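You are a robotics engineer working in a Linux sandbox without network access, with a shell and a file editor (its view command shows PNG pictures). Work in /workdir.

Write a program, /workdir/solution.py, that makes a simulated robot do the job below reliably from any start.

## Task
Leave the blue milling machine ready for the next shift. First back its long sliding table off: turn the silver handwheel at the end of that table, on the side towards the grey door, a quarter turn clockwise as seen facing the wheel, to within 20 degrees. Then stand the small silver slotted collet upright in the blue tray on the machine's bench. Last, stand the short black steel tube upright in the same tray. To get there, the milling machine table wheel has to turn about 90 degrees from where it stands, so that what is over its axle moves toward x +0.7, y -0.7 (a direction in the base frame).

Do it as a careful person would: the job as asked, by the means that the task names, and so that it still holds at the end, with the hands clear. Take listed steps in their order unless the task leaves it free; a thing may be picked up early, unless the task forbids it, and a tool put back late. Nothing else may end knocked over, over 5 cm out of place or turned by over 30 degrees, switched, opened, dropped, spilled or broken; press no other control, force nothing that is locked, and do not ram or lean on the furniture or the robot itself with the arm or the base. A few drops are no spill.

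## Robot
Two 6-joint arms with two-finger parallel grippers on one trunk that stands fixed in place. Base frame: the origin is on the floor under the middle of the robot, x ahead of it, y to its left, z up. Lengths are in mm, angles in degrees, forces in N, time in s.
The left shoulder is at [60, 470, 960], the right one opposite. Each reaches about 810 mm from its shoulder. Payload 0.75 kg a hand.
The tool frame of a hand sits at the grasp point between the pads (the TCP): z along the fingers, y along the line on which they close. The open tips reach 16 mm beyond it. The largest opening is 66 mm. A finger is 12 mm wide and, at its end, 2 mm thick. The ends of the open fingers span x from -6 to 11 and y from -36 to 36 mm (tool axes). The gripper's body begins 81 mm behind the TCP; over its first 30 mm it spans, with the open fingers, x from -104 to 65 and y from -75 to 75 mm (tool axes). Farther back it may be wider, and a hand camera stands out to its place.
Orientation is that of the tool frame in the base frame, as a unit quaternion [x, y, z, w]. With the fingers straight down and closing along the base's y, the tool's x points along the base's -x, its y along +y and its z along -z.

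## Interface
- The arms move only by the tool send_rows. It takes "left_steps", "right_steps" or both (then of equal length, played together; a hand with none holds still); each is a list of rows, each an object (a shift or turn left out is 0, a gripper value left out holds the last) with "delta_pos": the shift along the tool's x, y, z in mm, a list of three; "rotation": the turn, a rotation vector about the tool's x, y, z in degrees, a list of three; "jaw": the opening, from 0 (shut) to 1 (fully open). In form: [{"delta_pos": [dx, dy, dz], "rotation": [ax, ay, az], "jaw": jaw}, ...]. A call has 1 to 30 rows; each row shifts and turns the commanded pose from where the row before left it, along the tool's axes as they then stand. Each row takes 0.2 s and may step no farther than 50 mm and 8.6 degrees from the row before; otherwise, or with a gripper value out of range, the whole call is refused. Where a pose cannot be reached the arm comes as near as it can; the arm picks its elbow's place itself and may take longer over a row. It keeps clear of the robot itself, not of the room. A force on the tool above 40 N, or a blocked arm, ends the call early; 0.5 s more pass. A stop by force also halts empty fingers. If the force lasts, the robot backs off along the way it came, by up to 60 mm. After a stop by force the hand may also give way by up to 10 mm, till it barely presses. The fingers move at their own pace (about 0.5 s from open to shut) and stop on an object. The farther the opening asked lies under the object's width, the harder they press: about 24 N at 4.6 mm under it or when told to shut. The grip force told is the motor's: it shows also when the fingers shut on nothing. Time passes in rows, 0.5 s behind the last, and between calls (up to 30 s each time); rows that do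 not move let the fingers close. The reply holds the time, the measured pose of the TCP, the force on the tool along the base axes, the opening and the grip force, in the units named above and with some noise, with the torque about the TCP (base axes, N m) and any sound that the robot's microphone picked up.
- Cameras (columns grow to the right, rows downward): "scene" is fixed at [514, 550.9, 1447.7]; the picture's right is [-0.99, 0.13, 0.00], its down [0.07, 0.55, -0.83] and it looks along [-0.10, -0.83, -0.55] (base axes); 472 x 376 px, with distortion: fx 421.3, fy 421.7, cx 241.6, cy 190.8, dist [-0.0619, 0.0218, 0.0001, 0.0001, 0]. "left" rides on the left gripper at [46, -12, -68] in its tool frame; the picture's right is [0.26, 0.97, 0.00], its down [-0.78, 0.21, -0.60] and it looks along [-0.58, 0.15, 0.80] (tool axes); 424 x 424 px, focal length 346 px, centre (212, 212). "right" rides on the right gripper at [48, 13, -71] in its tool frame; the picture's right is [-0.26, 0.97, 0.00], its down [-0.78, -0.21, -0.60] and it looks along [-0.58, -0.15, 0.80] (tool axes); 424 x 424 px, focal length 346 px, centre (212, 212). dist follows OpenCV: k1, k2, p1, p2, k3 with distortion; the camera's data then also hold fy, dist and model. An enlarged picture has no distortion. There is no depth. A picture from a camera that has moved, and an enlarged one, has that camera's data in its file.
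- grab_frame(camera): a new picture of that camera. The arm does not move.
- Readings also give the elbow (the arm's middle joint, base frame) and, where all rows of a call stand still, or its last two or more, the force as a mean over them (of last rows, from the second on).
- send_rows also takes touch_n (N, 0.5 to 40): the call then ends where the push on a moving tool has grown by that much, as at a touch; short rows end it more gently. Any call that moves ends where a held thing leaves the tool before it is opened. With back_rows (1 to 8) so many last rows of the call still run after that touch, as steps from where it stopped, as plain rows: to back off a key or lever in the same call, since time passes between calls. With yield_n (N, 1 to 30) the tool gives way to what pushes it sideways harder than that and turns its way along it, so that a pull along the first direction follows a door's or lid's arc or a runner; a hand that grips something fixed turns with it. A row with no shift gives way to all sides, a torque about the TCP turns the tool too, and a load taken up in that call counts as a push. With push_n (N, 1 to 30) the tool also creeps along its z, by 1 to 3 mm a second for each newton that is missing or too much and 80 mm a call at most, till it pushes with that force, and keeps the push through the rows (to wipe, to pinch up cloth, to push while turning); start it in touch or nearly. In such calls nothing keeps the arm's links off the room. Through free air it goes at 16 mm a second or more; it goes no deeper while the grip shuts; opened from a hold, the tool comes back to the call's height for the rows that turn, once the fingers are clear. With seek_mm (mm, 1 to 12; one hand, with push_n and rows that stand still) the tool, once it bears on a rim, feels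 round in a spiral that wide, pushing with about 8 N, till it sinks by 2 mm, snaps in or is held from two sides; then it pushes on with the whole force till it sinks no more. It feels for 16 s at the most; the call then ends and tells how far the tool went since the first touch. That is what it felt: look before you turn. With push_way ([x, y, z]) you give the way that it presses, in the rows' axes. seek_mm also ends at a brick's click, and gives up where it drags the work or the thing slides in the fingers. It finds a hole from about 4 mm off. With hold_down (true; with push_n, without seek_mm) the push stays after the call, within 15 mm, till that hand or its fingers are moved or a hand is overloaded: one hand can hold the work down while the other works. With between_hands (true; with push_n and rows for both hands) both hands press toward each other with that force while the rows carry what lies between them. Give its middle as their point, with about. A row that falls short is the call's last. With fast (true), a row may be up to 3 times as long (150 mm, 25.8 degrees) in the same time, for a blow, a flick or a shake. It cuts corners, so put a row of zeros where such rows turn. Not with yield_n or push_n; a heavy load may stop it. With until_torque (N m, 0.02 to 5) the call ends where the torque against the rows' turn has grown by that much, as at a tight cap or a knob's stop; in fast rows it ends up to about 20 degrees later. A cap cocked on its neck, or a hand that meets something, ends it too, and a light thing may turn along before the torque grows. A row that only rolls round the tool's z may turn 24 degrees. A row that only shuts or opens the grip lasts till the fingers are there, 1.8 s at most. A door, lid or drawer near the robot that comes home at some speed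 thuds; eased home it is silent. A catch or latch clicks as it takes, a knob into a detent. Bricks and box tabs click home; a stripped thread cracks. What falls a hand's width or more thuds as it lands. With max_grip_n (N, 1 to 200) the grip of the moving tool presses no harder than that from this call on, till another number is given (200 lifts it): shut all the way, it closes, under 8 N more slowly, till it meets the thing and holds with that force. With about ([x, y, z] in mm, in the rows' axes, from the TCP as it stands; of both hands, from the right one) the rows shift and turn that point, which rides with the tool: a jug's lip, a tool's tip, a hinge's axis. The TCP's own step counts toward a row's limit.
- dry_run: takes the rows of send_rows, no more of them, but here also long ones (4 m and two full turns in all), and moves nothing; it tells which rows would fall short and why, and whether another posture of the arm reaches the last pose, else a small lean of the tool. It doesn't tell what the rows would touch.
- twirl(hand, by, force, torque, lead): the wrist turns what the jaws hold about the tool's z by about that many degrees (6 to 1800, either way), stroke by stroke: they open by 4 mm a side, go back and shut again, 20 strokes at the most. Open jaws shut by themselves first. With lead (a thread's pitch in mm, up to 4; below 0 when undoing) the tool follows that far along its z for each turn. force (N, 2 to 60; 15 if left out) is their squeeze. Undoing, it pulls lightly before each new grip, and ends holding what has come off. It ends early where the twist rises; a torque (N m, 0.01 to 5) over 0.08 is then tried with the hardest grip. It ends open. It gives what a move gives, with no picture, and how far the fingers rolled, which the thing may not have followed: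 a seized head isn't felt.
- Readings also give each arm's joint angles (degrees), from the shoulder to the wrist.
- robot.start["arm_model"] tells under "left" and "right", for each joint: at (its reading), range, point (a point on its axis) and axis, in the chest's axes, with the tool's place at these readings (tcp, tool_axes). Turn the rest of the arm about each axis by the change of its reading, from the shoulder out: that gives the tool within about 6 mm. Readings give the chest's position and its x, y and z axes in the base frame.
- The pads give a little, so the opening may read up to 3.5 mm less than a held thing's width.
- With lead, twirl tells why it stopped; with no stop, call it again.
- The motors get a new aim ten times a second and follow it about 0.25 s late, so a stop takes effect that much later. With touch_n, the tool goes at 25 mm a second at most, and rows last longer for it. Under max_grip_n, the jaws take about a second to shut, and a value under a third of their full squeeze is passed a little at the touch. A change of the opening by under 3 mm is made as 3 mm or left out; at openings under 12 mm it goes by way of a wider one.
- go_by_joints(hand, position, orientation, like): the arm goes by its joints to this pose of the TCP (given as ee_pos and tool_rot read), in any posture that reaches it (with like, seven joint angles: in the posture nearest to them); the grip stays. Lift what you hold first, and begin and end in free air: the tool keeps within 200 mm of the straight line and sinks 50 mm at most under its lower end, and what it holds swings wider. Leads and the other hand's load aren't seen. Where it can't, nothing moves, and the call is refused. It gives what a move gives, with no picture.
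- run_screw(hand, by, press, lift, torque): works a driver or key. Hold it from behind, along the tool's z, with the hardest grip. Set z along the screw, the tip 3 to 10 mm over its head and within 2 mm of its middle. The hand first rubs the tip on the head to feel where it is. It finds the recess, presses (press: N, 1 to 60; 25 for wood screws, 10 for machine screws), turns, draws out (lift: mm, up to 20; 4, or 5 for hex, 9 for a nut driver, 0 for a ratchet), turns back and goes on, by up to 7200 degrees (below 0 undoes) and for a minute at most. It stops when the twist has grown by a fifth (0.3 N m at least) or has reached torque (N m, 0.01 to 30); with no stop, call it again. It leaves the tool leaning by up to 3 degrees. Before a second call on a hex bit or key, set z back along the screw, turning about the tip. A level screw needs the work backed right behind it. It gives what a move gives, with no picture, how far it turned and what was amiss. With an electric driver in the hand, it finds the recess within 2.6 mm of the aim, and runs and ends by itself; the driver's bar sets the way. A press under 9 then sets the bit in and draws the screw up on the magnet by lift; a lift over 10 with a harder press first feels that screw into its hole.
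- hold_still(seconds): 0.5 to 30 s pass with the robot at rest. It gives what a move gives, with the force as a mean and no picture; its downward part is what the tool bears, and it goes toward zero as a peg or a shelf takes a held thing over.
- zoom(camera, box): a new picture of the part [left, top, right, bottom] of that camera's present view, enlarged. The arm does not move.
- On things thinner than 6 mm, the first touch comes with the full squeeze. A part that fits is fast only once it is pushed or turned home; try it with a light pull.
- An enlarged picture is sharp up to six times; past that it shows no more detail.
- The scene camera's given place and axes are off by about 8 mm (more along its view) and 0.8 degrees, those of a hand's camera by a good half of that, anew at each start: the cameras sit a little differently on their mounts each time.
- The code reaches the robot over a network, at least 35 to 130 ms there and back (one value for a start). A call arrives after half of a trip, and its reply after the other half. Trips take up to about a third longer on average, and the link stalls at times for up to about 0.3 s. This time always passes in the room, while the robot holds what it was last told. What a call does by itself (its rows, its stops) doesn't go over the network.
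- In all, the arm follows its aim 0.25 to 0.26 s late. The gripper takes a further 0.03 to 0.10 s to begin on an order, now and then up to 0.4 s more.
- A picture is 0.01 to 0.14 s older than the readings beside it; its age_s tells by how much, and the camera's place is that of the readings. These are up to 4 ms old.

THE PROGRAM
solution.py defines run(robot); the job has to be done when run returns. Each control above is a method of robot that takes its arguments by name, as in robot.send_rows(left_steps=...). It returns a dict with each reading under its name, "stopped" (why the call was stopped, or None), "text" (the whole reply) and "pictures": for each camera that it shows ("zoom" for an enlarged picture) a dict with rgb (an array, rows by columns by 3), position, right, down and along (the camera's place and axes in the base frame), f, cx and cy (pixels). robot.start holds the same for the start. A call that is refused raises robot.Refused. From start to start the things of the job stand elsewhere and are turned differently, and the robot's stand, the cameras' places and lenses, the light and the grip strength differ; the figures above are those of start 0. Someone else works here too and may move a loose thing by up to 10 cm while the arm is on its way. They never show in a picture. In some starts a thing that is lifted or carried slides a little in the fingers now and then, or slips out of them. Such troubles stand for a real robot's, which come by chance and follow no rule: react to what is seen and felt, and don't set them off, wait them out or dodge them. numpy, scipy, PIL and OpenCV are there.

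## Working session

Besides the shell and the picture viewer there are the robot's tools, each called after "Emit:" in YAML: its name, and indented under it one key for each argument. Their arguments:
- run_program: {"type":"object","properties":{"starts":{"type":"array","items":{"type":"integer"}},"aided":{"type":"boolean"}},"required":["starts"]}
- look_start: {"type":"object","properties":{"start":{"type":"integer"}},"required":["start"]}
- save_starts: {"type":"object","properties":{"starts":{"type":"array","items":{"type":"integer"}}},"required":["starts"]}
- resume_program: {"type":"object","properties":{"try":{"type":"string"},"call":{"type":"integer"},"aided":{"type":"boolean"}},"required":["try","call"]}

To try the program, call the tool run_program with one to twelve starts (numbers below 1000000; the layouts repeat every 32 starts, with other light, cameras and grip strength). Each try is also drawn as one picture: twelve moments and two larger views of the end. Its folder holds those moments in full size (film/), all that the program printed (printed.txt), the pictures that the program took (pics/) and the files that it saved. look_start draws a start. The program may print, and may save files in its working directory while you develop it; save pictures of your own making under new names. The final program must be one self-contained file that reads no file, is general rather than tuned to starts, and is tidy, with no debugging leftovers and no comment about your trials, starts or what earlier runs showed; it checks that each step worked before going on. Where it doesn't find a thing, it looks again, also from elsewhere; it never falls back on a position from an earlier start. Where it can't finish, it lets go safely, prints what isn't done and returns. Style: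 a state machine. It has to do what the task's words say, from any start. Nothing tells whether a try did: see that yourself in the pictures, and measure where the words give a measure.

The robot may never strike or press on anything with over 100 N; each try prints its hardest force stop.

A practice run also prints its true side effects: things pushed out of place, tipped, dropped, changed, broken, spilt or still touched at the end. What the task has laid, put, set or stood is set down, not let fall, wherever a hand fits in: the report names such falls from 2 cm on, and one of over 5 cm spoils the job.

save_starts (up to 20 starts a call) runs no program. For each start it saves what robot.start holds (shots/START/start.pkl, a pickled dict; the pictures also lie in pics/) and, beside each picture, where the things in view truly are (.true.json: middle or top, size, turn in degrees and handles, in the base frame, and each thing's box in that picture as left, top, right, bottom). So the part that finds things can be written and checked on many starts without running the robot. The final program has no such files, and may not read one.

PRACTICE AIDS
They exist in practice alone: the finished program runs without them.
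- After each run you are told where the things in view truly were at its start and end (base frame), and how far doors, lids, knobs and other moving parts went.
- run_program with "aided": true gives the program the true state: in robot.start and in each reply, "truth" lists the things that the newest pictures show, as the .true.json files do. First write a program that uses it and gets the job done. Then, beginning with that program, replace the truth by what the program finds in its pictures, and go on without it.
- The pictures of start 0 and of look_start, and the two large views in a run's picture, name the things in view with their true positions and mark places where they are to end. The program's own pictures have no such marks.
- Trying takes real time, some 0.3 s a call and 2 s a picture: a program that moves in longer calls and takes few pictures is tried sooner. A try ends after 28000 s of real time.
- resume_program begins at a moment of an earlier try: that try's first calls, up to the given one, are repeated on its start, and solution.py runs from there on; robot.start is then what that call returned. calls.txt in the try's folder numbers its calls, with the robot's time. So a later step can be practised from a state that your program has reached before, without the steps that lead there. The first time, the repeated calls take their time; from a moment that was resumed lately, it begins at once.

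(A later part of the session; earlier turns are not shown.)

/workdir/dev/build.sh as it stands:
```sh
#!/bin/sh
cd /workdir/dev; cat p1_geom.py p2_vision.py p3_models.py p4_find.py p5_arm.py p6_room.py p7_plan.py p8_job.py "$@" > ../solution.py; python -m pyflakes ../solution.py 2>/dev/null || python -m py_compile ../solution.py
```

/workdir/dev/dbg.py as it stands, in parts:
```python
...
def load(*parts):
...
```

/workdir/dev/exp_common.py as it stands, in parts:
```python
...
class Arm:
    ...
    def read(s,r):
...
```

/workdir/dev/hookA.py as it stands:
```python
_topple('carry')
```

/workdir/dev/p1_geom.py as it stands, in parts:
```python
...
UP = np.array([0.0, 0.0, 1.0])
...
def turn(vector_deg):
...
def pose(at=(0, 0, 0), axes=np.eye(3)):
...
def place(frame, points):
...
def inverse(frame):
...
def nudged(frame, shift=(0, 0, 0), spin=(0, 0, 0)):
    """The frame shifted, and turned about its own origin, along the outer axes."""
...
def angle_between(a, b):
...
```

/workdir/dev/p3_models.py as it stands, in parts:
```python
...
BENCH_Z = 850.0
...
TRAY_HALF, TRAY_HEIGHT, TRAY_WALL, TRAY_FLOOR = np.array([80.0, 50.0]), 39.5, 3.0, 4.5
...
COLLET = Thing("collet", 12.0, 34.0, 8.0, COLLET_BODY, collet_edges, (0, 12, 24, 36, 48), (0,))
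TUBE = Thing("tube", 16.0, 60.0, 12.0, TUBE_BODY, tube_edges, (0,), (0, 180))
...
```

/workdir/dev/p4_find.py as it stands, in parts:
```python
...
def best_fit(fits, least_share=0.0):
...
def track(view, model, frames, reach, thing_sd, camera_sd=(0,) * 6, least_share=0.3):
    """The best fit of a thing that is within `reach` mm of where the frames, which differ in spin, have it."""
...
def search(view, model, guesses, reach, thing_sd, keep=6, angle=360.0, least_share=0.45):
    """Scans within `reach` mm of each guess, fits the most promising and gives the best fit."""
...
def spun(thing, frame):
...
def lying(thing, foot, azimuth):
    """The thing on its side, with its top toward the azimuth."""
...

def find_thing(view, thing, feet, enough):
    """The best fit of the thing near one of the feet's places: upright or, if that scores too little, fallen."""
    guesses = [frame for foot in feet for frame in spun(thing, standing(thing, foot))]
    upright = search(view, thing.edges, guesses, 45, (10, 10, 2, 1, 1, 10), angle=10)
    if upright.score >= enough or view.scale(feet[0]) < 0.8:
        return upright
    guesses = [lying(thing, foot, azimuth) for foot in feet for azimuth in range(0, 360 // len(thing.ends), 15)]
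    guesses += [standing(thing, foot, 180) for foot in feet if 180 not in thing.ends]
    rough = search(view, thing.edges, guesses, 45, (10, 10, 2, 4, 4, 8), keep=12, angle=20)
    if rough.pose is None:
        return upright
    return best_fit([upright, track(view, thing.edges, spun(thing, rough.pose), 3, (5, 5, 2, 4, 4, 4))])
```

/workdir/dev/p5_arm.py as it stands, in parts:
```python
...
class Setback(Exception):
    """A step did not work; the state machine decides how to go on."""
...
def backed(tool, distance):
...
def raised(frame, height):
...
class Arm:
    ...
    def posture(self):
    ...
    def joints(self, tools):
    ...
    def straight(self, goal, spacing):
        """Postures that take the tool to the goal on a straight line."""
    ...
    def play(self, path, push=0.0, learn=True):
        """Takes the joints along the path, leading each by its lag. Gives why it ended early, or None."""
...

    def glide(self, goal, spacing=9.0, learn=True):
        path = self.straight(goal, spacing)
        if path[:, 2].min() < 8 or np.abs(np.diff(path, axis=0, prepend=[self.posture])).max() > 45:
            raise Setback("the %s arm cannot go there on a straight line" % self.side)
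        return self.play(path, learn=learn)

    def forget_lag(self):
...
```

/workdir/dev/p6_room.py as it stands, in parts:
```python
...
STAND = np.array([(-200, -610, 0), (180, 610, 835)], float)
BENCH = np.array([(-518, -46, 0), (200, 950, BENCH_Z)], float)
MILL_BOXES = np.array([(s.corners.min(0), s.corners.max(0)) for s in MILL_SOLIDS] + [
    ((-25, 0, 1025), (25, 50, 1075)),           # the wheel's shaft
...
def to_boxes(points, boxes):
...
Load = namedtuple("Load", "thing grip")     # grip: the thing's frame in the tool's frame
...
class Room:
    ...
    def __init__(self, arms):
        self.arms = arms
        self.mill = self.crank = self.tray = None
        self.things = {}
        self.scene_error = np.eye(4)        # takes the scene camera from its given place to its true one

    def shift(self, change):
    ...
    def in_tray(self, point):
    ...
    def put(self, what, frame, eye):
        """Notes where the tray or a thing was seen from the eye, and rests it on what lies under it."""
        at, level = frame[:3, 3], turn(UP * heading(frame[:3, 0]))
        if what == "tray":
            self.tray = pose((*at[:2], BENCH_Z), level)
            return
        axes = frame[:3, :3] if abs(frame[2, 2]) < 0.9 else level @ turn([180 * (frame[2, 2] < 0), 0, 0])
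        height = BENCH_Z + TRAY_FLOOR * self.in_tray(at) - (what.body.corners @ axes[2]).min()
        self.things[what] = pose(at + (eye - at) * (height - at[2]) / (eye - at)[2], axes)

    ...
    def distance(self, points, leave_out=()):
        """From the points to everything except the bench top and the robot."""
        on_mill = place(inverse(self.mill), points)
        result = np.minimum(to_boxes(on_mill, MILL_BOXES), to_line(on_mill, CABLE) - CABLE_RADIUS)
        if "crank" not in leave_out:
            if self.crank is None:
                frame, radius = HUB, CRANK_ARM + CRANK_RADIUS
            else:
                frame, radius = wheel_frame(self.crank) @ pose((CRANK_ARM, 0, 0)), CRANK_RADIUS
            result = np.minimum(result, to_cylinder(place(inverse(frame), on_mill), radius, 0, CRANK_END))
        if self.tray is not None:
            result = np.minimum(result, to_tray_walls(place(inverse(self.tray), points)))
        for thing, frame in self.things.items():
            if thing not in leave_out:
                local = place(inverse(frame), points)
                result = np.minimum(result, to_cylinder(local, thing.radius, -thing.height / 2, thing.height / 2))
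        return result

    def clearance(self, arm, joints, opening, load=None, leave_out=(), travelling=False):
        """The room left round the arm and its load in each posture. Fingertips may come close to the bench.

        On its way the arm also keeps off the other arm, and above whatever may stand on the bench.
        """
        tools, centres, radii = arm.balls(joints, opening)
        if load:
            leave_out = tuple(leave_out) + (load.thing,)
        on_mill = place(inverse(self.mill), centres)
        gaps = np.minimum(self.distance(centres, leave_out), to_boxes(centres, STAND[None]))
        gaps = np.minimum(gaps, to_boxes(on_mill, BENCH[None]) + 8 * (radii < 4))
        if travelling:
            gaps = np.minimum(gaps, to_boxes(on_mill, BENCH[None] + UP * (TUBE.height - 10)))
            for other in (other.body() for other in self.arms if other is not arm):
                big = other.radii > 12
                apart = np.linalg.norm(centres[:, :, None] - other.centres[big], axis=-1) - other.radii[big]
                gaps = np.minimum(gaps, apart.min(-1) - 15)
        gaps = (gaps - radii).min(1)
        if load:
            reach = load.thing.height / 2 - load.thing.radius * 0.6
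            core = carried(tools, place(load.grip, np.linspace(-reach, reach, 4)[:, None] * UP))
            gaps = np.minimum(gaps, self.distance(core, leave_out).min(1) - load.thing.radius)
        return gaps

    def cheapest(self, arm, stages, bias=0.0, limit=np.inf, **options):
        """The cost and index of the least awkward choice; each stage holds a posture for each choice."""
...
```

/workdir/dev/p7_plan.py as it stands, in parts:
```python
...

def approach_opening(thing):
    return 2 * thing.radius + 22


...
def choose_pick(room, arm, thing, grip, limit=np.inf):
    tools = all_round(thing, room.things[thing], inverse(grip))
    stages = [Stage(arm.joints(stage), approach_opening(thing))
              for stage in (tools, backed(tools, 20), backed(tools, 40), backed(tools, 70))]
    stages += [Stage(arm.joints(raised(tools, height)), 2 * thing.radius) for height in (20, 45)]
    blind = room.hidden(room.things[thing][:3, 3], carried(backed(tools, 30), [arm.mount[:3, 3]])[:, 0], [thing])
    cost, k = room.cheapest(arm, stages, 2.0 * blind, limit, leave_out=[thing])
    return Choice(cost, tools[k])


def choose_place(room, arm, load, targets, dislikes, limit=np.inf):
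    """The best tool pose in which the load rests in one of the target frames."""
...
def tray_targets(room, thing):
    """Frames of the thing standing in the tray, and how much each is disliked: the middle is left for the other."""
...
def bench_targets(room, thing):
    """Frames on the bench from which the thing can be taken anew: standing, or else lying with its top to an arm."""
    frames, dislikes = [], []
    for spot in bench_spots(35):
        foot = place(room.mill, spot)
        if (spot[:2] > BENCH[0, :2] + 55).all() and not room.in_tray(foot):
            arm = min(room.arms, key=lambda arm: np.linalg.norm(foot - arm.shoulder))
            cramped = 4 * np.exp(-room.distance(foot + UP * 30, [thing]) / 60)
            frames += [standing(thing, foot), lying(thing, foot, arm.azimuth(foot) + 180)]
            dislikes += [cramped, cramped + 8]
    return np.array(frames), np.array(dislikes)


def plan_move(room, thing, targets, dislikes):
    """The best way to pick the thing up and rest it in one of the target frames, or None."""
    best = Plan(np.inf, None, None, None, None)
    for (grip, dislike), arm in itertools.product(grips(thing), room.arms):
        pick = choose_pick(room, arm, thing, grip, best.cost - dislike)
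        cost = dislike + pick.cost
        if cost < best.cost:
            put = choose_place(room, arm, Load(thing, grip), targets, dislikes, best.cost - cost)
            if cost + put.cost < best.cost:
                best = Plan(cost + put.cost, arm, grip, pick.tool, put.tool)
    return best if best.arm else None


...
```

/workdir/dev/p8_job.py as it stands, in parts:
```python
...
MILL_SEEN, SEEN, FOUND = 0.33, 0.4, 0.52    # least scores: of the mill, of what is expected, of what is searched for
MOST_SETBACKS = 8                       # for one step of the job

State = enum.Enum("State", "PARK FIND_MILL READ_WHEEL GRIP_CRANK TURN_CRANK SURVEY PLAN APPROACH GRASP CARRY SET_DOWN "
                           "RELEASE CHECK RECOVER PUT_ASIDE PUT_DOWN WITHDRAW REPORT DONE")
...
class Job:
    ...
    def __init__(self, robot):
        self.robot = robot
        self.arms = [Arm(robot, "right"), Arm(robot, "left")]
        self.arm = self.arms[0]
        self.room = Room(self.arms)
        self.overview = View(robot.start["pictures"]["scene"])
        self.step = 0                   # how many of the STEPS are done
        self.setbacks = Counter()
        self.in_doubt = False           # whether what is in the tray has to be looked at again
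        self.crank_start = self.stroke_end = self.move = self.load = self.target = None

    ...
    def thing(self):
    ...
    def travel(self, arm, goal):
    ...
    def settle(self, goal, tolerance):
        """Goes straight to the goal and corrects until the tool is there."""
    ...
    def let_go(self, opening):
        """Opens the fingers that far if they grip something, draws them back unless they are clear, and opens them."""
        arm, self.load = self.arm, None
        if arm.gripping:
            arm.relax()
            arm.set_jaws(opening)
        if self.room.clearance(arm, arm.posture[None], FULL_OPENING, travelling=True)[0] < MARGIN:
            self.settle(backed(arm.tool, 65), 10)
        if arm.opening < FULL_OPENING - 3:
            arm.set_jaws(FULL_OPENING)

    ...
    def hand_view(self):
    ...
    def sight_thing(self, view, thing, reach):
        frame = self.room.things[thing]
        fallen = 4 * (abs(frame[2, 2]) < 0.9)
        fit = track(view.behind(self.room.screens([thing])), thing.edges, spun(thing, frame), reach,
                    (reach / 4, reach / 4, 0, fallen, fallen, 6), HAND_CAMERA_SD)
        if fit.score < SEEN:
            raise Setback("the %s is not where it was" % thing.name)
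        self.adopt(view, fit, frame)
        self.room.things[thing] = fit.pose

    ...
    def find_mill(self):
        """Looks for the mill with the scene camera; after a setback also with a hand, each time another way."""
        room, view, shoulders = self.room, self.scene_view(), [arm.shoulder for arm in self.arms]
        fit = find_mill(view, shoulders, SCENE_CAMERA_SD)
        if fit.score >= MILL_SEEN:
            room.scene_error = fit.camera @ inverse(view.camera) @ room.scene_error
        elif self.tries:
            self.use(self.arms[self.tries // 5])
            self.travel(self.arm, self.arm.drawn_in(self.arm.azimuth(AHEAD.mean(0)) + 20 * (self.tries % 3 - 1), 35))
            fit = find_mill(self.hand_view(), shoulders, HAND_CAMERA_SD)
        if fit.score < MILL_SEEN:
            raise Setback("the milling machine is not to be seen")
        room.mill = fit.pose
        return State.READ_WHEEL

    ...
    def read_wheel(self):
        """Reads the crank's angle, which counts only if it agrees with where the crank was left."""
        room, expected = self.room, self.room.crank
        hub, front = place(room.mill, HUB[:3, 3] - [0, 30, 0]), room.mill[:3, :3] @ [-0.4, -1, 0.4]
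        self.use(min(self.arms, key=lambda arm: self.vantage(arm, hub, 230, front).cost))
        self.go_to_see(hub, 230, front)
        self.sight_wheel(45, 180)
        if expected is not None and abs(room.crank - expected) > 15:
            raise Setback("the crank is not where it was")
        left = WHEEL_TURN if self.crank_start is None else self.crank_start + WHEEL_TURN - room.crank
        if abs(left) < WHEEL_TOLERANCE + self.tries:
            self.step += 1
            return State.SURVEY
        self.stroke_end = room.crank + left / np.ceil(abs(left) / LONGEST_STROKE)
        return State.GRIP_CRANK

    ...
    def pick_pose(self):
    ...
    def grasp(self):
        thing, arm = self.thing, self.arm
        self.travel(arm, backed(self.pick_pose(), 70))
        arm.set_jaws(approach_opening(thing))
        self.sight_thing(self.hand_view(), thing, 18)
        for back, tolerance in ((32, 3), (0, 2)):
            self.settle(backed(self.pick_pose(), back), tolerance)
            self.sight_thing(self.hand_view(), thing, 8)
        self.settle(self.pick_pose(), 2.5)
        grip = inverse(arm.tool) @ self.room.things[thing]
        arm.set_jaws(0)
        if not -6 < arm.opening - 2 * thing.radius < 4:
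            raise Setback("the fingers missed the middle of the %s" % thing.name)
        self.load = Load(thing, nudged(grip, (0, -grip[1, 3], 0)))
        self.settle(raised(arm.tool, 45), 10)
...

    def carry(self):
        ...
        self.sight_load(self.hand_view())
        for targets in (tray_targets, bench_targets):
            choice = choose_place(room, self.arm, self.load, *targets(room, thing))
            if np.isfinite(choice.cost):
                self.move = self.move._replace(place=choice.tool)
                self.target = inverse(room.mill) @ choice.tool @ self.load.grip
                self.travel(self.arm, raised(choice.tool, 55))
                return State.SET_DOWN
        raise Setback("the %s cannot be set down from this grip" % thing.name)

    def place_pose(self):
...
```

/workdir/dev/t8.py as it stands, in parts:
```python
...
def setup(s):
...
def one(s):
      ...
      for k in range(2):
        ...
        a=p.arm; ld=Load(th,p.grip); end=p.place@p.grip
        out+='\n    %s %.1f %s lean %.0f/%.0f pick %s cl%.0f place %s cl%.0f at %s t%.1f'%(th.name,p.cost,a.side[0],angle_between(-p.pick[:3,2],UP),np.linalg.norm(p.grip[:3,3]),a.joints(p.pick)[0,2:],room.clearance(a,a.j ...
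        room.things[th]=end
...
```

```bash
cd /workdir/dev; cp -r /workdir/dev /workdir/dev_backup_019 2>/dev/null
python - <<'EOF'
import re
def sub(f,a,b,n=1):
    s=open(f).read(); assert s.count(a)>=1,(f,a); open(f,'w').write(s.replace(a,b) if n==0 else s.replace(a,b,n))
# A
sub('p4_find.py','''    rough = search(view, thing.edges, guesses, 45, (10, 10, 2, 4, 4, 8), keep=12, angle=20)
    if rough.pose is None:
        return upright
    return best_fit([upright, track(view, thing.edges, spun(thing, rough.pose), 3, (5, 5, 2, 4, 4, 4))])''',
'''    rough = search(view, thing.edges, guesses, 45, (10, 10, 2, 4, 4, 8), keep=12, angle=20, least_share=0.75)
    if rough.pose is None:
        return upright
    either_way = [spun(thing, rough.pose @ pose(axes=turn([end, 0, 0]))) for end in (0, 180)]
    return best_fit([upright] + [track(view, thing.edges, frames, 3, (5, 5, 2, 4, 4, 4), least_share=0.75)
                                 for frames in either_way])''')
# C
sub('p6_room.py','''        gaps = np.minimum(self.distance(centres, leave_out), to_boxes(centres, STAND[None]))
        gaps = np.minimum(gaps, to_boxes(on_mill, BENCH[None]) + 8 * (radii < 4))
''','''        gaps = np.minimum(self.distance(centres, leave_out), to_boxes(centres, STAND[None]))
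        gaps = np.minimum(gaps, to_boxes(on_mill, BENCH[None]))
        if self.tray is not None:
            gaps = np.minimum(gaps, to_boxes(place(inverse(self.tray), centres), TRAY_BOTTOM[None]))
''')
sub('p6_room.py','The room left round the arm and its load in each posture. Fingertips may come close to the bench.','The room left round the arm and its load in each posture.')
sub('p6_room.py','MILL_BOXES =','TRAY_BOTTOM = np.array([(*-TRAY_HALF, 0), (*TRAY_HALF, TRAY_FLOOR)])\nMILL_BOXES =')
sub('p6_room.py','except the bench top and the robot','except the robot and what things rest on')
# B
sub('p7_plan.py','''def approach_opening(thing):
    return 2 * thing.radius + 22
''','''def approach_opening(thing, frame):
    return 2 * thing.radius + (13 if on_its_side(frame) else 22)
''')
sub('p7_plan.py','approach_opening(thing))\n','approach_opening(thing, room.things[thing]))\n')
sub('p8_job.py','approach_opening(thing))','approach_opening(thing, self.room.things[thing]))')
sub('p4_find.py','def find_thing(view','''def on_its_side(frame):
    return abs(frame[2, 2]) < 0.9


def find_thing(view''')
sub('p6_room.py','if abs(frame[2, 2]) < 0.9 else','if on_its_side(frame) else')
sub('p8_job.py','4 * (abs(frame[2, 2]) < 0.9)','4 * on_its_side(frame)')
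EOF
sed -i 's/approach_opening(th)/approach_opening(th,room.things[th])/' t8.py
cat > t20.py <<'EOF'
# Monte-Carlo of planning for lying things
from t8 import *
def case(a):
    s,k=a; rng=np.random.default_rng(s*10+k); room,R,L=setup(s); room.crank=-214.6
    th=(COLLET,TUBE)[k%2]; where=('bench','tray')[k//2%2]
    if th is TUBE:
        p=plan_move(room,COLLET,*tray_targets(room,COLLET)); room.things[COLLET]=p.place@p.grip
    for _ in range(500):
        if where=='bench': foot=np.r_[room.things[th][:2,3]+rng.normal(0,25,2),BENCH_Z]
        else: foot=place(room.tray,[rng.uniform(-60,60),rng.uniform(-35,35),TRAY_FLOOR])
        f=lying(th,foot,rng.uniform(0,360)); core=place(f,np.linspace(-th.height/2,th.height/2,5)[:,None]*UP)
        m=place(inverse(room.mill),core)
        if (room.distance(core,[th])[1:-1]>th.radius).all() and room.distance(core,[th]).min()>2 and room.in_tray(foot)==(where=='tray') and (m[:,:2]>BENCH[0,:2]).all(): break
    room.things[th]=f; out='%2d %-6s %-5s'%(s,th.name,where); t0=time.time(); ok=False
    for hop in range(3):
        p,direct=plan_job(room,th)
        if p is None: out+=' NONE'; break
        end=p.place@p.grip; a=p.arm
        out+=' | %.0f %s lean%.0f pitch%.0f roll%.0f cl%.0f->%s'%(p.cost,a.side[0],angle_between(-p.grip[:3,2],UP),angle_between(-p.pick[:3,2],UP),abs(90-angle_between(p.pick[:3,1],UP)),room.clearance(a,a.joints(p.pick),approach_opening(th,room.things[th]),leave_out=[th])[0],'TRAY' if direct else 'lie' if on_its_side(end) else 'stand')
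        room.things[th]=end
        if direct: ok=True; break
    return ok,th.name,where,out+' t%.0f'%(time.time()-t0)
def plan_job(room,th):
    p=plan_move(room,th,*tray_targets(room,th))
    if p: return p,True
    return plan_move(room,th,*bench_targets(room,th)),False
if __name__=='__main__':
    import multiprocessing as mp, collections
    C=collections.Counter()
    with mp.get_context('fork').Pool(2) as p:
        for ok,n,w,o in p.imap(case,[(s,k) for s in range(0,32,2) for k in range(4)]): print(o,flush=True); C[n,w,ok]+=1
    print(sorted(C.items()))
EOF
time python t20.py
```

```text
 0 collet bench | 46 l lean90 pitch15 roll15 cl-0->lie | 57 l lean90 pitch23 roll22 cl-3->lie | 57 l lean90 pitch23 roll22 cl-3->lie t2
 0 tube   bench | 7 r lean50 pitch40 roll0 cl3->TRAY t1
 0 collet tray  | 30 r lean65 pitch29 roll15 cl-3->TRAY t1
 0 tube   tray  | 12 r lean60 pitch31 roll7 cl2->TRAY t4
 2 collet bench | 19 l lean65 pitch29 roll15 cl-1->stand | 5 r lean40 pitch40 roll0 cl13->TRAY t3
 2 tube   bench | 11 r lean60 pitch30 roll0 cl6->TRAY t3
 2 collet tray  NONE t0
 2 tube   tray  | 28 r lean40 pitch50 roll7 cl-2->TRAY t0
 4 collet bench | 7 r lean35 pitch55 roll0 cl2->TRAY t1
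 4 tube   bench | 6 r lean35 pitch55 roll0 cl5->TRAY t1
 4 collet tray  | 25 r lean60 pitch31 roll7 cl-0->TRAY t2
 4 tube   tray  NONE t1
 6 collet bench | 31 l lean60 pitch33 roll15 cl-2->stand | 2 r lean20 pitch20 roll0 cl13->TRAY t3
 6 tube   bench | 4 r lean25 pitch65 roll0 cl6->TRAY t1
 6 collet tray  | 32 r lean55 pitch36 roll7 cl-2->TRAY t1
 6 tube   tray  | 14 r lean60 pitch31 roll7 cl1->TRAY t5
 8 collet bench | 40 r lean80 pitch18 roll15 cl-1->TRAY t1
 8 tube   bench | 5 r lean40 pitch50 roll0 cl4->TRAY t1
 8 collet tray  NONE t0
 8 tube   tray  | 37 r lean110 pitch30 roll22 cl-2->TRAY t0
10 collet bench | 23 r lean60 pitch33 roll15 cl-1->TRAY t2
10 tube   bench | 5 r lean40 pitch50 roll0 cl4->TRAY t1
10 collet tray  | 42 r lean80 pitch10 roll0 cl-1->TRAY t1
10 tube   tray  | 21 r lean60 pitch37 roll22 cl-2->TRAY t1
12 collet bench | 16 r lean60 pitch30 roll0 cl4->TRAY t5
12 tube   bench | 5 r lean40 pitch52 roll15 cl6->TRAY t1
12 collet tray  NONE t0
12 tube   tray  | 28 r lean60 pitch33 roll15 cl-2->TRAY t2
14 collet bench | 7 r lean35 pitch55 roll0 cl2->TRAY t1
14 tube   bench | 6 r lean40 pitch50 roll0 cl4->TRAY t1
14 collet tray  | 28 r lean55 pitch35 roll0 cl-3->TRAY t1
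14 tube   tray  NONE t0
16 collet bench | 10 r lean45 pitch45 roll7 cl1->TRAY t2
16 tube   bench | 6 r lean40 pitch50 roll0 cl4->TRAY t1
16 collet tray  | 34 r lean60 pitch31 roll7 cl-3->TRAY t1
16 tube   tray  | 37 r lean135 pitch47 roll15 cl-2->TRAY t0
18 collet bench | 7 r lean35 pitch55 roll0 cl2->TRAY t1
18 tube   bench | 15 r lean50 pitch42 roll15 cl-2->TRAY t3
18 collet tray  NONE t0
18 tube   tray  NONE t0
20 collet bench NONE t1
20 tube   bench | 5 r lean40 pitch50 roll0 cl4->TRAY t2
20 collet tray  | 35 r lean90 pitch23 roll22 cl-3->lie | 14 r lean40 pitch52 roll15 cl-1->TRAY t4
20 tube   tray  | 33 r lean45 pitch45 roll7 cl-3->TRAY t1
22 collet bench | 34 l lean90 pitch8 roll7 cl1->lie | 11 r lean50 pitch40 roll0 cl3->TRAY t1
22 tube   bench NONE t0
22 collet tray  NONE t0
22 tube   tray  | 35 r lean30 pitch60 roll7 cl-3->TRAY t0
24 collet bench | 40 r lean80 pitch18 roll15 cl-1->TRAY t1
24 tube   bench | 6 r lean40 pitch50 roll0 cl4->TRAY t1
24 collet tray  NONE t0
24 tube   tray  | 38 r lean110 pitch30 roll22 cl-2->TRAY t1
26 collet bench | 6 r lean25 pitch65 roll0 cl3->TRAY t1
26 tube   bench | 5 r lean45 pitch45 roll0 cl4->TRAY t1
26 collet tray  | 44 r lean90 pitch23 roll22 cl-3->TRAY t0
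26 tube   tray  | 27 r lean70 pitch25 roll15 cl-1->TRAY t3
28 collet bench | 8 r lean40 pitch50 roll0 cl1->TRAY t1
28 tube   bench | 6 r lean40 pitch50 roll0 cl4->TRAY t1
28 collet tray  | 16 r lean50 pitch41 roll7 cl1->TRAY t2
28 tube   tray  | 31 r lean55 pitch41 roll22 cl-3->TRAY t0
30 collet bench | 14 r lean50 pitch40 roll0 cl4->TRAY t2
30 tube   bench | 9 r lean55 pitch35 roll0 cl7->TRAY t2
30 collet tray  NONE t0
30 tube   tray  NONE t0
[(('collet', 'bench', False), 2), (('collet', 'bench', True), 14), (('collet', 'tray', False), 7), (('collet', 'tray', True), 9), (('tube', 'bench', False), 1), (('tube', 'bench', True), 15), (('tube', 'tray', False), 4), (('tube', 'tray', True), 12)]
real	1m4.506s
user	1m55.474s
sys	0m11.804s
```

```bash
cd /workdir/runs; grep -n -B12 -A6 -m1 'SETBACK the collet has left' 019_start13/log.txt | cut -c1-230; for d in 01[5-8]_start9 01[5-8]_start4 01[5-8]_start29; do echo "== $d"; cut -c1-140 $d/printed.txt; done
```

```text
== 015_start9
  stop: 38.2 stopped in row 4 (right hand): the force on the tool passed its limit  [ 26.  27.  29. -58.  28. -31.]
  stop: 40.0 stopped in row 4 (right hand): the force on the tool passed its limit  [ 27.  27.  28. -59.  30. -30.]
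  stop: 117.0 stopped in row 5 (right hand): the held thing left the tool; the comma [ 46.  57.  71. -16.  55.  37.]
CARRY: the collet has left the fingers
Done: the wheel is turned by 88 degrees, and the collet and the tube stand in the tray.
end: setbacks 1 cpu 46 {'tube': array([ 638., -120.,  884.]), 'collet': array([ 586., -134.,  872.])}
== 016_start4
GRASP: the collet is not where it was
  stop: 182.8 stopped in row 9 (right hand): the held thing left the tool; the comma [ 30.  65.  79.  24.  56. -51.]
CARRY: the tube has left the fingers
SET_DOWN: the tube has slid in the fingers
Done: the wheel is turned by 91 degrees, and the collet and the tube stand in the tray.
end: setbacks 3 cpu 58 {'tube': array([ 574., -122.,  884.]), 'collet': array([ 532., -146.,  872.])}
== 018_start29
  stop: 167.3 stopped in row 7 (right hand): the held thing left the tool; the comma [ 44.  47.  60. -20.  53.  45.]
GRASP: the tube has left the fingers
Done: the wheel is turned by 96 degrees, and the collet and the tube stand in the tray.
end: setbacks 1 cpu 36 {'tube': array([ 579., -205.,  884.]), 'collet': array([ 620., -245.,  872.])}
```

```bash
cd /workdir/runs; grep -n -B10 -A3 -m1 '^RECOVER' 019_start13/log.txt | cut -c1-230; for d in 015_start9 016_start4 018_start29; do echo "== $d"; grep -B4 -A1 -m1 'held thing left' $d/log.txt | cut -c1-170; done; grep -A14 -m1 '^SET_DOWN' <(tac 016_start4/log.txt | sed -n '/slid in the fingers/,$p' | head -14 | tac) | cut -c1-200
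```

```text
69-    #14 track collet_edges 0.74/1.00 at [338.3 -58.9 867. ] moved [0.3 2.  0. ] [0.  0.  0.4] hand [-0.3 -1.6 -2.3] [-0.1  1.9 -0.2]
70-      t 95.9 r 5 at [329.5 -64.8 911.8] q [ 61.  61.  86. -15.  49.  31.] lead [-0.1 -0.4  0.3  0.4 -0.5 -0.2] F [2. 3. 7.] 46.0 0.1 [90.1] 
71-    #15 track collet_edges 0.75/1.00 at [338.2 -58.7 867. ] moved [-0.1  0.2  0. ] [0.  0.  0.3] hand [ 0.5 -1.   0.5] [-0.1  0.2 -0.1]
72-      t 98.0 r 5 at [337.4 -59.2 878.5] q [ 60.  57.  86. -16.  44.  32.] lead [-0.1 -0.4 -0.8  0.1 -0.3  0.2] F [ -8. -14.   2.] 46.0 0.0 [90.1] 
73-      t 99.0 r 2 at [338.7 -59.3 879.1] q [ 61.  57.  86. -17.  45.  33.] lead [-0.  -0.5 -0.9  0.5  0.1 -0.5] F [ -7. -12.   1.] 46.0 0.1 [90.1] 
74-    #16 track collet_edges 0.74/1.00 at [338.2 -58.5 867. ] moved [0.  0.1 0. ] [ 0.   0.  -0.1] hand [-0.2 -0.4  0.9] [0.3 0.1 0. ]
75-      t 100.8 r 3 at [339.4 -59.  880.6] q [ 61.  56.  86. -17.  45.  33.] lead [-0.1 -0.3 -0.5  0.6 -0.3 -0.5] F [ -7. -13.  -1.] 21.6 32.5 [90.1] 
76-      t 102.8 r 7 at [340.1 -58.2 921.2] q [ 61.  59.  82. -15.  52.  30.] lead [-0.   2.3 -0.5  0.4  0.1 -0.5] F [ -0.  -0. -12.] 21.6 32.7 [90.1] 
77-      t 106.6 r 16 at [343.4 -55.6 904.8] q [ 54.  28.  30.   5. 110.  15.] lead [-0.1 -0.  -0.2  0.4  0.1 -0.1] F [-22. -29.  -6.] 21.6 33.1 [90.1] 
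78-      t 108.0 r 3 at [343.5 -55.5 904.6] q [ 54.  28.  29.   5. 110.  15.] lead [-0.1  0.  -0.2  0.4  0.1 -0.1] F [-15. -20.  -3.] 35.7 0.1 [90.1] 
79:RECOVER cpu 21 err [-5.3  2.   3.6] [-2.8  0.4  5.3]
80-  SETBACK the right arm cannot go there on a straight line
81-RECOVER cpu 21 err [-5.3  2.   3.6] [-2.8  0.4  5.3]
82-  SETBACK the right arm cannot go there on a straight line
== 015_start9
      t 112.6 r 3 at [ 372.6 -123.8  880.7] q [ 55.  61.  95. -27.  39.  60.] lead [ 0.  -1.1 -0.5  0.9 -0.4 -0.6] F [ -8. -12.   2.] 22.0 33.4 [88.6] 
      t 114.6 r 7 at [ 371.4 -125.2  922. ] q [ 55.  65.  91. -23.  47.  55.] lead [-0.1  1.3 -0.6  1.1  0.1 -0.8] F [  0.  -1. -12.] 22.0 33.5 [88.6] 
CARRY cpu 22 err [ 2.1 -0.8  2.5] [2.1 1.1 4.1]
    #17 track collet_edges 0.87/0.80 at [ 370.4 -125.   908.3] moved [ 0.   0.2 -0.1] [ 0.  -0.2 -0. ] hand [ 0. -0. -0.] [0. 0. 0.]
      t 117.0 r 15 at [ 457.5 -118.7  959.4] q [ 46.  57.  71. -16.  55.  37.] lead [-11.2 -16.5 -22.5   8.9   1.8 -19.8] F [4. 3. 2.] 0.0 25.1 [88.6] ['stopped in row 5 
  SETBACK the collet has left the fingers
== 016_start4
      t 177.5 r 3 at [329.7 -66.6 897.8] q [ 54.  65.  98.  13.  26. -21.] lead [ 0.2 -0.1 -0.4  1.1  0.  -0.4] F [ -7. -10.   1.] 31.5 22.6 [92.6] 
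      t 179.4 r 7 at [328.7 -68.  935.5] q [ 54.  68.  94.  10.  34. -18.] lead [ 0.1  2.2 -0.7  0.7  0.2 -0.1] F [ -0.  -1. -12.] 31.5 23.4 [92.6] 
CARRY cpu 41 err [-1.   0.5  2.5] [1.8 0.5 1.7]
    #42 track tube_edges 0.70/0.93 at [328.3 -67.8 918.1] moved [-0.6 -0.5 -0.3] [0.1 0.2 2.9] hand [-0. -0. -0.] [0. 0. 0.]
      t 182.8 r 21 at [ 453.1 -164.8  990.8] q [ 30.  65.  79.  24.  56. -51.] lead [ -3.8 -29.7 -42.8   1.6  13.6  -3. ] F [7. 4. 4.] 0.0 17.9 [92.6] ['stopped in row 9 
  SETBACK the tube has left the fingers
== 018_start29
    #34 track tube_edges 0.63/0.96 at [ 513.4 -106.   880. ] moved [0.1 0.1 0. ] [0.  0.  0.6] hand [-0.5 -0.5 -0.1] [-0.1 -0.1 -0.1]
      t 163.2 r 5 at [ 513.  -105.3  897.6] q [ 45.  45.  65. -23.  47.  48.] lead [-0.3  0.3 -0.8  0.8 -0.6 -0.5] F [-13. -12.   1.] 54.0 0.1 [96.0] 
    #35 track tube_edges 0.63/1.00 at [ 513.5 -105.8  880. ] moved [0.1 0.2 0. ] [ 0.   0.  -2.7] hand [-0.4 -0.7  0.4] [ 0.  -0.1  0.3]
      t 164.9 r 3 at [ 514.  -105.2  898.5] q [ 45.  45.  65. -23.  47.  48.] lead [-0.2  0.5 -0.4  0.4 -0.5 -0.1] F [-14. -12.   2.] 31.0 29.0 [96.0] 
      t 167.3 r 7 at [ 514.4 -105.3  938.1] q [ 44.  47.  60. -20.  53.  45.] lead [-0.1  2.9 -0.4  0.8 -0.5 -0.6] F [8. 7. 3.] 0.0 22.8 [96.0] ['stopped in row 7 (right 
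  SETBACK the tube has left the fingers
SET_DOWN cpu 51 err [-1.   2.9 -0.5] [ 1.  -0.7  2. ]
    #53 track tray_edges 0.60/0.96 at [ 557.2 -133.5  849.6] moved [ 0.2  0.1 -0.4] [ 0.   0.  -0.2] hand [ 0. -0.  0.] [0. 0. 0.]
    #54 track tray_edges 0.61/0.33 at [ 554.9 -132.2  850. ] moved [-2.1  1.4  0. ] [0. 0. 0.] hand [ 1.6 -1.1 -5.8] [-1.9  0.4  0.4]
    #55 track tube_edges 0.37/0.72 at [ 579.1 -131.8  934.5] moved [0.2 0.4 0.9] [-1.3  0.9  0.1] hand [ 0. -0. -0.] [0. 0. 0.]
    #56 track tube_edges 0.75/0.71 at [ 578.6 -133.1  910.2] moved [ -0.3  -0.9 -23.4] [-67.8  18.3   1.2] hand [ 0. -0. -0.] [0. 0. 0.]
  SETBACK the tube has slid in the fingers
```

```bash
cd /workdir/dev
cat > ed.py <<'EOF'
def sub(f,a,b):
    s=open('/workdir/dev/'+f).read(); assert s.count(a)==1,(f,s.count(a),a); open('/workdir/dev/'+f,'w').write(s.replace(a,b))
EOF
python - <<'EOF'
from ed import sub
# D
sub('p5_arm.py','''    def glide(self, goal, spacing=9.0, learn=True):
        path = self.straight(goal, spacing)
        if path[:, 2].min() < 8 or np.abs(np.diff(path, axis=0, prepend=[self.posture])).max() > 45:
            raise Setback("the %s arm cannot go there on a straight line" % self.side)
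        return self.play(path, learn=learn)
''','''    def can_glide(self, goal, spacing=9.0):
        path = self.straight(goal, spacing)
        return path[:, 2].min() > 8 and np.abs(np.diff(path, axis=0, prepend=[self.posture])).max() < 45

    def glide(self, goal, spacing=9.0, learn=True):
        if not self.can_glide(goal, spacing):
            raise Setback("the %s arm cannot go there on a straight line" % self.side)
        return self.play(self.straight(goal, spacing), learn=learn)
''')
sub('p8_job.py','''            self.settle(backed(arm.tool, 65), 10)
''','''            back = backed(arm.tool, 65)
            self.settle(back if arm.can_glide(back) else raised(arm.tool, 65), 10)
''')
# B
sub('p7_plan.py','''def plan_move(room''','''def all_targets(room, thing, detour):
    """The targets in the tray and, disliked by `detour` more, those on the bench."""
    in_tray, on_bench = tray_targets(room, thing), bench_targets(room, thing)
    return np.vstack([in_tray[0], on_bench[0]]), np.r_[in_tray[1], on_bench[1] + detour]


def plan_move(room''')
sub('p8_job.py','''        self.move = plan_move(room, thing, *tray_targets(room, thing)) \\
            or plan_move(room, thing, *bench_targets(room, thing))
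''','''        self.detour = 8 if on_its_side(room.things[thing]) else 50
        self.move = plan_move(room, thing, *all_targets(room, thing, self.detour))
''')
sub('p8_job.py','''        for targets in (tray_targets, bench_targets):
            choice = choose_place(room, self.arm, self.load, *targets(room, thing))
            if np.isfinite(choice.cost):
                self.move = self.move._replace(place=choice.tool)
                self.target = inverse(room.mill) @ choice.tool @ self.load.grip
                self.travel(self.arm, raised(choice.tool, 55))
                return State.SET_DOWN
        raise Setback("the %s cannot be set down from this grip" % thing.name)
''','''        choice = choose_place(room, self.arm, self.load, *all_targets(room, thing, self.detour))
        if not np.isfinite(choice.cost):
            raise Setback("the %s cannot be set down from this grip" % thing.name)
        self.move = self.move._replace(place=choice.tool)
        self.target = inverse(room.mill) @ choice.tool @ self.load.grip
        self.travel(self.arm, raised(choice.tool, 55))
        return State.SET_DOWN
''')
sub('p8_job.py','self.crank_start = self.stroke_end = self.move = self.load = self.target = None','self.crank_start = self.stroke_end = self.detour = self.move = self.load = self.target = None')
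# C
sub('p6_room.py','''        self.things = {}
''','''        self.things = {}
        self.vain_picks = []                # tool poses in which the present thing was reached for and not taken
''')
sub('p7_plan.py','''    cost, k = room.cheapest(arm, stages, 2.0 * blind, limit, leave_out=[thing])
''','''    tried = sum(np.linalg.norm((tools - vain)[:, :3, :3], axis=(1, 2)) < 0.45 for vain in room.vain_picks)
    cost, k = room.cheapest(arm, stages, 2.0 * blind + 8.0 * tried, limit, leave_out=[thing])
''')
sub('p8_job.py','''        self.sight_thing(self.hand_view(), thing, 18)
        for back''','''        self.sight_thing(self.hand_view(), thing, 18)
        self.room.vain_picks.append(self.pick_pose())
        for back''')
sub('p8_job.py','''        self.load = Load(thing, nudged(grip''','''        self.room.vain_picks.clear()
        self.load = Load(thing, nudged(grip''')
# E
sub('p8_job.py','MOST_SETBACKS = 8 ','MOST_SETBACKS = 12')
sub('p8_job.py','self.arms[self.tries // 5]','self.arms[self.tries // 4 % 2]')
sub('p8_job.py','WHEEL_TOLERANCE + self.tries:','WHEEL_TOLERANCE + self.tries / 2:')
s=open('t20.py').read()
s=s[:s.index('def plan_job')]+'''def plan_job(room,th):
    p=plan_move(room,th,*all_targets(room,th,8 if on_its_side(room.things[th]) else 50))
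    return p,p is not None and room.in_tray((p.place@p.grip)[:3,3])
'''+s[s.index("if __name__"):]
open('t20.py','w').write(s.replace('for s in range(0,32,2) for k in range(4)','for s in range(0,32) for k in range(2)'))
EOF
time python t20.py | grep -v '^[ 0-9]* [a-z]* *bench | [0-9] r[^|]*$' ; sed -i 's/plan_move(room,th,\*tray_targets(room,th))/plan_move(room,th,*all_targets(room,th,50))/' t8.py; python t8.py t | awk '/^[0-9]/{printf "\n%s:",$1} /collet|tube/{printf " %s %s %s %s %s |",$1,$2,$3,$5,$NF}'
```

```text
 0 collet bench | 54 l lean90 pitch15 roll15 cl-0->lie | 65 l lean90 pitch23 roll22 cl-3->lie | 65 l lean90 pitch23 roll22 cl-3->lie t1
 1 collet bench | 10 r lean50 pitch41 roll7 cl1->TRAY t6
 2 collet bench | 27 l lean65 pitch29 roll15 cl-1->stand | 5 r lean40 pitch40 roll0 cl13->TRAY t3
 2 tube   bench | 11 r lean60 pitch30 roll0 cl6->TRAY t3
 3 collet bench | 25 r lean70 pitch20 roll0 cl4->stand | 2 r lean25 pitch25 roll0 cl13->TRAY t3
 6 collet bench | 39 l lean60 pitch33 roll15 cl-2->stand | 2 r lean20 pitch20 roll0 cl13->TRAY t2
 7 collet bench | 19 l lean60 pitch30 roll0 cl3->stand | 2 r lean20 pitch20 roll0 cl13->TRAY t3
 7 tube   bench | 12 r lean60 pitch30 roll0 cl2->TRAY t5
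 8 collet bench | 36 l lean110 pitch20 roll0 cl3->lie | 38 l lean90 pitch15 roll15 cl-0->lie | 38 l lean90 pitch15 roll15 cl-0->lie t3
 9 tube   bench | 13 r lean45 pitch49 roll22 cl-2->TRAY t1
10 collet bench | 20 l lean60 pitch30 roll0 cl4->stand | 2 r lean20 pitch20 roll0 cl13->TRAY t4
12 collet bench | 16 r lean60 pitch30 roll0 cl4->TRAY t5
13 collet bench | 18 l lean30 pitch60 roll0 cl2->stand | 2 r lean20 pitch20 roll0 cl13->TRAY t5
16 collet bench | 10 r lean45 pitch45 roll7 cl1->TRAY t3
18 tube   bench | 15 r lean50 pitch42 roll15 cl-2->TRAY t3
19 collet bench | 46 r lean90 pitch23 roll22 cl-3->TRAY t0
20 collet bench NONE t0
21 collet bench | 16 r lean60 pitch30 roll0 cl4->TRAY t4
22 collet bench | 42 l lean90 pitch8 roll7 cl1->lie | 11 r lean50 pitch40 roll0 cl3->TRAY t1
22 tube   bench NONE t0
24 collet bench | 40 r lean80 pitch18 roll15 cl-1->TRAY t1
27 collet bench | 16 l lean45 pitch45 roll0 cl4->stand | 2 r lean30 pitch30 roll0 cl13->TRAY t2
27 tube   bench | 18 r lean40 pitch54 roll22 cl-3->TRAY t1
29 collet bench | 18 l lean50 pitch40 roll0 cl-0->stand | 2 r lean25 pitch25 roll0 cl13->TRAY t3
29 tube   bench | 12 r lean40 pitch52 roll15 cl0->TRAY t4
30 collet bench | 14 r lean50 pitch40 roll0 cl4->TRAY t3
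31 collet bench | 16 r lean55 pitch38 roll15 cl-1->TRAY t3
[(('collet', 'bench', False), 3), (('collet', 'bench', True), 29), (('tube', 'bench', False), 1), (('tube', 'bench', True), 31)]

0: collet 4.2 r 45/13 t1.6 | tube 1.0 r 30/17 t0.9 |
1: collet 1.8 r 15/13 t2.1 | tube 0.9 r 20/17 t1.1 |
2: collet 5.4 r 40/13 t2.1 | tube 8.2 r 60/13 t3.6 |
3: collet 2.4 r 25/13 t1.1 | tube 2.2 r 40/17 t1.8 |
4: collet 1.9 r 20/13 t1.3 | tube 2.9 r 30/17 t2.6 |
5: collet 1.8 r 20/13 t2.1 | tube 1.6 r 30/17 t1.5 |
6: collet 4.9 r 25/13 t2.0 | tube 0.9 r 25/17 t1.2 |
7: collet 1.8 r 20/13 t2.1 | tube 1.0 r 20/17 t1.2 |
8: collet 2.5 r 25/13 t0.7 | tube 2.3 r 40/17 t1.9 |
9: collet 2.2 r 25/13 t1.0 | tube 2.2 r 35/17 t1.4 |
10: collet 1.8 r 20/13 t1.5 | tube 1.3 r 30/17 t1.9 |
11: collet 2.3 r 30/13 t1.2 | tube 1.6 r 30/17 t1.5 |
12: collet 1.7 r 15/13 t1.9 | tube 0.8 r 20/17 t1.4 |
13: collet 1.8 r 15/13 t2.1 | tube 0.9 r 25/17 t1.1 |
14: collet 2.7 r 35/13 t1.0 | tube 2.3 r 40/17 t1.4 |
15: collet 1.7 r 15/13 t2.0 | tube 1.6 r 35/17 t1.6 |
16: collet 2.9 r 35/13 t1.4 | tube 2.3 r 40/17 t1.4 |
17: collet 2.0 r 20/13 t1.1 | tube 3.4 r 35/17 t3.2 |
18: collet 2.6 r 25/13 t1.2 | tube 2.9 r 45/17 t1.8 |
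19: collet 2.9 r 30/13 t0.9 | tube 2.7 r 45/17 t1.9 |
20: collet 2.0 r 20/13 t2.7 | tube 1.8 r 35/17 t4.7 |
21: collet 1.8 r 15/13 t1.9 | tube 0.7 r 15/17 t1.3 |
22: collet 5.1 r 45/13 t1.8 | tube 15.1 r 55/22 t0.6 |
23: collet 2.6 r 30/13 t1.1 | tube 2.7 r 35/17 t2.0 |
24: collet 2.6 r 30/13 t1.4 | tube 2.6 r 35/17 t2.3 |
25: collet 2.1 r 20/13 t1.4 | tube 1.3 r 30/17 t1.4 |
26: collet 1.8 r 20/13 t1.5 | tube 1.1 r 30/17 t1.5 |
27: collet 2.6 r 30/13 t1.2 | tube 2.3 r 40/17 t1.3 |
28: collet 2.4 r 25/13 t1.2 | tube 2.7 r 45/17 t1.3 |
29: collet 2.3 r 25/13 t2.0 | tube 1.8 r 30/17 t1.7 |
30: collet 11.5 r 50/19 t3.5 | tube 7.0 r 55/16 t3.3 |
31: collet 1.7 r 15/13 t2.2 | tube 0.7 r 15/17 t1.2 |
real	1m29.607s
user	2m34.561s
sys	0m19.766s
```

```bash
cd /workdir/dev; python - <<'EOF'
from ed import sub
sub('p7_plan.py','dislikes += [cramped, cramped + 8]','dislikes += [cramped, cramped + 20]')
EOF
./build.sh log.py topple.py hookA.py
```

```text
(no output)
```

Emit:
run_program:
  starts: [6,13,31,24]
  aided: true

```text
start 6: the program ran to its end; ended at 334 s after 161 calls; force stops 0; side effects: none; picture: runs/020_start6/film.png
truly, at the start (base frame, mm): milling machine table wheel middle [676.0, -395.0, 1046.0], turned to -0.0 degrees (shut -7200.0, open 7200.0); collet middle [443.0, 34.0, 867.0], turned 135.0 degrees; out tray top [513.0, -240.0, 855.0], turned 130.0 degrees; steel spacer middle [448.0, -21.0, 880.0], turned 140.0 degrees
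truly, at the end (base frame, mm): milling machine table wheel middle [675.0, -395.0, 1053.0], turned to 94.3 degrees (shut -7200.0, open 7200.0); collet middle [512.0, -229.0, 872.0], turned -172.0 degrees; out tray top [515.0, -239.0, 855.0], turned 130.0 degrees; steel spacer middle [541.0, -266.0, 885.0], turned 30.0 degrees
truly, parts that move: milling machine table wheel turns from -7200 (shut) to 7200 (open) degrees: -0 at the start, -0.2 to 94.3 on the way, 94.3 at the end; milling machine cross wheel turns from -2400 (shut) to 4800 (open) degrees: -0 at the start, -0 to -0 on the way, -0 at the end; milling machine table slides from -60 (shut) to 60 (open) mm: -0 at the start, -0 to 0.8 on the way, 0.8 at the end; milling machine vice jaw slides from -1 (shut) to 46 (open) mm: -0 at the start, -0 to -0 on the way, -0 at the end; mill drawer unit chucks drawer slides from 0 (shut) to 257 (open) mm: 0 at the start, 0 to 0 on the way, 0 at the end; mill drawer unit parallels drawer slides from 0 (shut) to 257 (open) mm: 0 at the start, 0 to 0 on the way, 0 at the end
hook: dropped collet
CARRY: the collet has left the fingers
hook: no tilt
hook: dropped tube
CARRY: the tube has left the fingers
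Done: the wheel is turned by 95 degrees, and the collet and the tube stand in the tray.
end: setbacks 2 cpu 51 {'tube': array([ 543., -265.,  884.]), 'collet': array([ 516., -229.,  872.])}

start 13: the program ran to its end; ended at 136 s after 69 calls; force stops 0; side effects: collet tipped; picture: runs/020_start13/film.png
truly, at the start (base frame, mm): milling machine table wheel middle [676.0, -395.0, 1046.0], turned to -0.0 degrees (shut -7200.0, open 7200.0); collet middle [332.0, -65.0, 867.0], turned -125.0 degrees; out tray top [542.0, -230.0, 855.0], turned 166.0 degrees; steel spacer middle [465.0, -41.0, 880.0], turned -177.0 degrees; dispatch tray middle [542.0, -230.0, 871.0], turned 166.0 degrees
truly, at the end (base frame, mm): milling machine table wheel middle [675.0, -395.0, 1052.0], turned to 86.6 degrees (shut -7200.0, open 7200.0); collet middle [341.0, -53.0, 861.0], turned -62.0 degrees; out tray top [542.0, -230.0, 855.0], turned 166.0 degrees; steel spacer middle [465.0, -41.0, 880.0], turned -177.0 degrees; dispatch tray middle [542.0, -230.0, 871.0], turned 166.0 degrees; mill drawer unit chucks drawer middle [571.0, 52.0, 641.0], slid to 0.0 (shut 0.0, open 257.0)
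truly, parts that move: milling machine table wheel turns from -7200 (shut) to 7200 (open) degrees: -0 at the start, -0.2 to 97.3 on the way, 86.6 at the end; milling machine cross wheel turns from -2400 (shut) to 4800 (open) degrees: -0 at the start, -0 to -0 on the way, -0 at the end; milling machine table slides from -60 (shut) to 60 (open) mm: -0 at the start, -0 to 0.8 on the way, 0.7 at the end; milling machine vice jaw slides from -1 (shut) to 46 (open) mm: -0 at the start, -0 to -0 on the way, -0 at the end; mill drawer unit chucks drawer slides from 0 (shut) to 257 (open) mm: 0 at the start, 0 to 0 on the way, 0 at the end; mill drawer unit parallels drawer slides from 0 (shut) to 257 (open) mm: 0 at the start, 0 to 0 on the way, 0 at the end
hook: dropped collet
CARRY: the collet has left the fingers
RECOVER: the right arm cannot go there on a straight line
RECOVER: the right arm cannot go there on a straight line
RECOVER: the right arm cannot go there on a straight line
RECOVER: the right arm cannot go there on a straight line
RECOVER: the right arm cannot go there on a straight line
RECOVER: the right arm cannot go there on a straight line
RECOVER: the right arm cannot go there on a straight line
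RECOVER: the right arm cannot go there on a straight line
RECOVER: the right arm cannot go there on a straight line
RECOVER: the right arm cannot go there on a straight line
RECOVER: the right arm cannot go there on a straight line
RECOVER: the right arm cannot go there on a straight line
WITHDRAW: the right arm cannot go there on a straight line
Not done: stand the collet in the tray; stand the tube in the tray; see that both stand.
end: setbacks 14 cpu 26 {'tube': array([470., -33., 880.]), 'collet': array([340., -53., 867.])}

start 31: the program ran to its end; ended at 340 s after 189 calls; force stops 0; side effects: bush tipped; picture: runs/020_start31/film.png
truly, at the start (base frame, mm): milling machine table wheel middle [757.0, -202.0, 1046.0], turned to -0.0 degrees (shut -7200.0, open 7200.0); collet middle [291.0, -72.0, 867.0], turned -140.0 degrees; out tray top [488.0, -175.0, 855.0], turned -11.0 degrees; steel spacer middle [274.0, -185.0, 880.0], turned 16.0 degrees; dispatch tray middle [488.0, -175.0, 871.0], turned -11.0 degrees
truly, at the end (base frame, mm): milling machine table wheel middle [756.0, -203.0, 1053.0], turned to 91.8 degrees (shut -7200.0, open 7200.0); collet middle [466.0, -160.0, 872.0], turned -35.0 degrees; out tray top [489.0, -174.0, 855.0], turned -11.0 degrees; steel spacer middle [528.0, -178.0, 885.0], turned -160.0 degrees; dispatch tray middle [489.0, -174.0, 871.0], turned -11.0 degrees; aluminium block middle [480.0, 440.0, 870.0], turned -10.0 degrees; aluminium block middle [420.0, 530.0, 870.0], turned -80.0 degrees
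truly, parts that move: milling machine table wheel turns from -7200 (shut) to 7200 (open) degrees: -0 at the start, -0.2 to 92 on the way, 91.8 at the end; milling machine table slides from -60 (shut) to 60 (open) mm: -0 at the start, -0 to 0.8 on the way, 0.8 at the end; milling machine vice jaw slides from -1 (shut) to 46 (open) mm: -0 at the start, -0 to -0 on the way, -0 at the end; mill drawer unit chucks drawer slides from 0 (shut) to 257 (open) mm: 0 at the start, 0 to 0 on the way, 0 at the end; mill drawer unit parallels drawer slides from 0 (shut) to 257 (open) mm: 0 at the start, 0 to 0 on the way, 0 at the end
READ_WHEEL: the crank is not where it was
hook: dropped collet
CARRY: the collet has left the fingers
CHECK: the collet does not stand in the tray
hook: dropped tube
CARRY: the tube has left the fingers
Done: the wheel is turned by 92 degrees, and the collet and the tube stand in the tray.
end: setbacks 4 cpu 57 {'tube': array([ 526., -184.,  884.]), 'collet': array([ 465., -165.,  872.])}

start 24: the program ran to its end; ended at 307 s after 163 calls; force stops 0; side effects: bush tipped; picture: runs/020_start24/film.png
truly, at the start (base frame, mm): milling machine table wheel middle [807.0, -152.0, 1046.0], turned to -0.0 degrees (shut -7200.0, open 7200.0); collet middle [315.0, -100.0, 867.0], turned 85.0 degrees; out tray top [597.0, -105.0, 855.0], turned -99.0 degrees; steel spacer middle [364.0, -54.0, 880.0], turned -37.0 degrees; dispatch tray middle [597.0, -105.0, 871.0], turned -99.0 degrees
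truly, at the end (base frame, mm): milling machine table wheel middle [807.0, -152.0, 1053.0], turned to 93.2 degrees (shut -7200.0, open 7200.0); collet middle [617.0, -134.0, 872.0], turned 86.0 degrees; out tray top [597.0, -105.0, 855.0], turned -99.0 degrees; steel spacer middle [578.0, -127.0, 885.0], turned 140.0 degrees
truly, parts that move: milling machine table wheel turns from -7200 (shut) to 7200 (open) degrees: -0 at the start, -0.3 to 93.2 on the way, 93.2 at the end; milling machine table slides from -60 (shut) to 60 (open) mm: -0 at the start, -0 to 0.8 on the way, 0.8 at the end; mill drawer unit chucks drawer slides from 0 (shut) to 257 (open) mm: 0 at the start, 0 to 0 on the way, 0 at the end; mill drawer unit parallels drawer slides from 0 (shut) to 257 (open) mm: 0 at the start, 0 to 0 on the way, 0 at the end; milling machine saddle slides from -20 (shut) to 40 (open) mm: -0 at the start, -0 to -0 on the way, -0 at the end
GRASP: the collet is not where it was
hook: dropped collet
CARRY: the collet has left the fingers
hook: dropped tube
CARRY: the tube has left the fingers
Done: the wheel is turned by 95 degrees, and the collet and the tube stand in the tray.
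end: setbacks 3 cpu 54 {'tube': array([ 576., -128.,  884.]), 'collet': array([ 616., -136.,  872.])}
```

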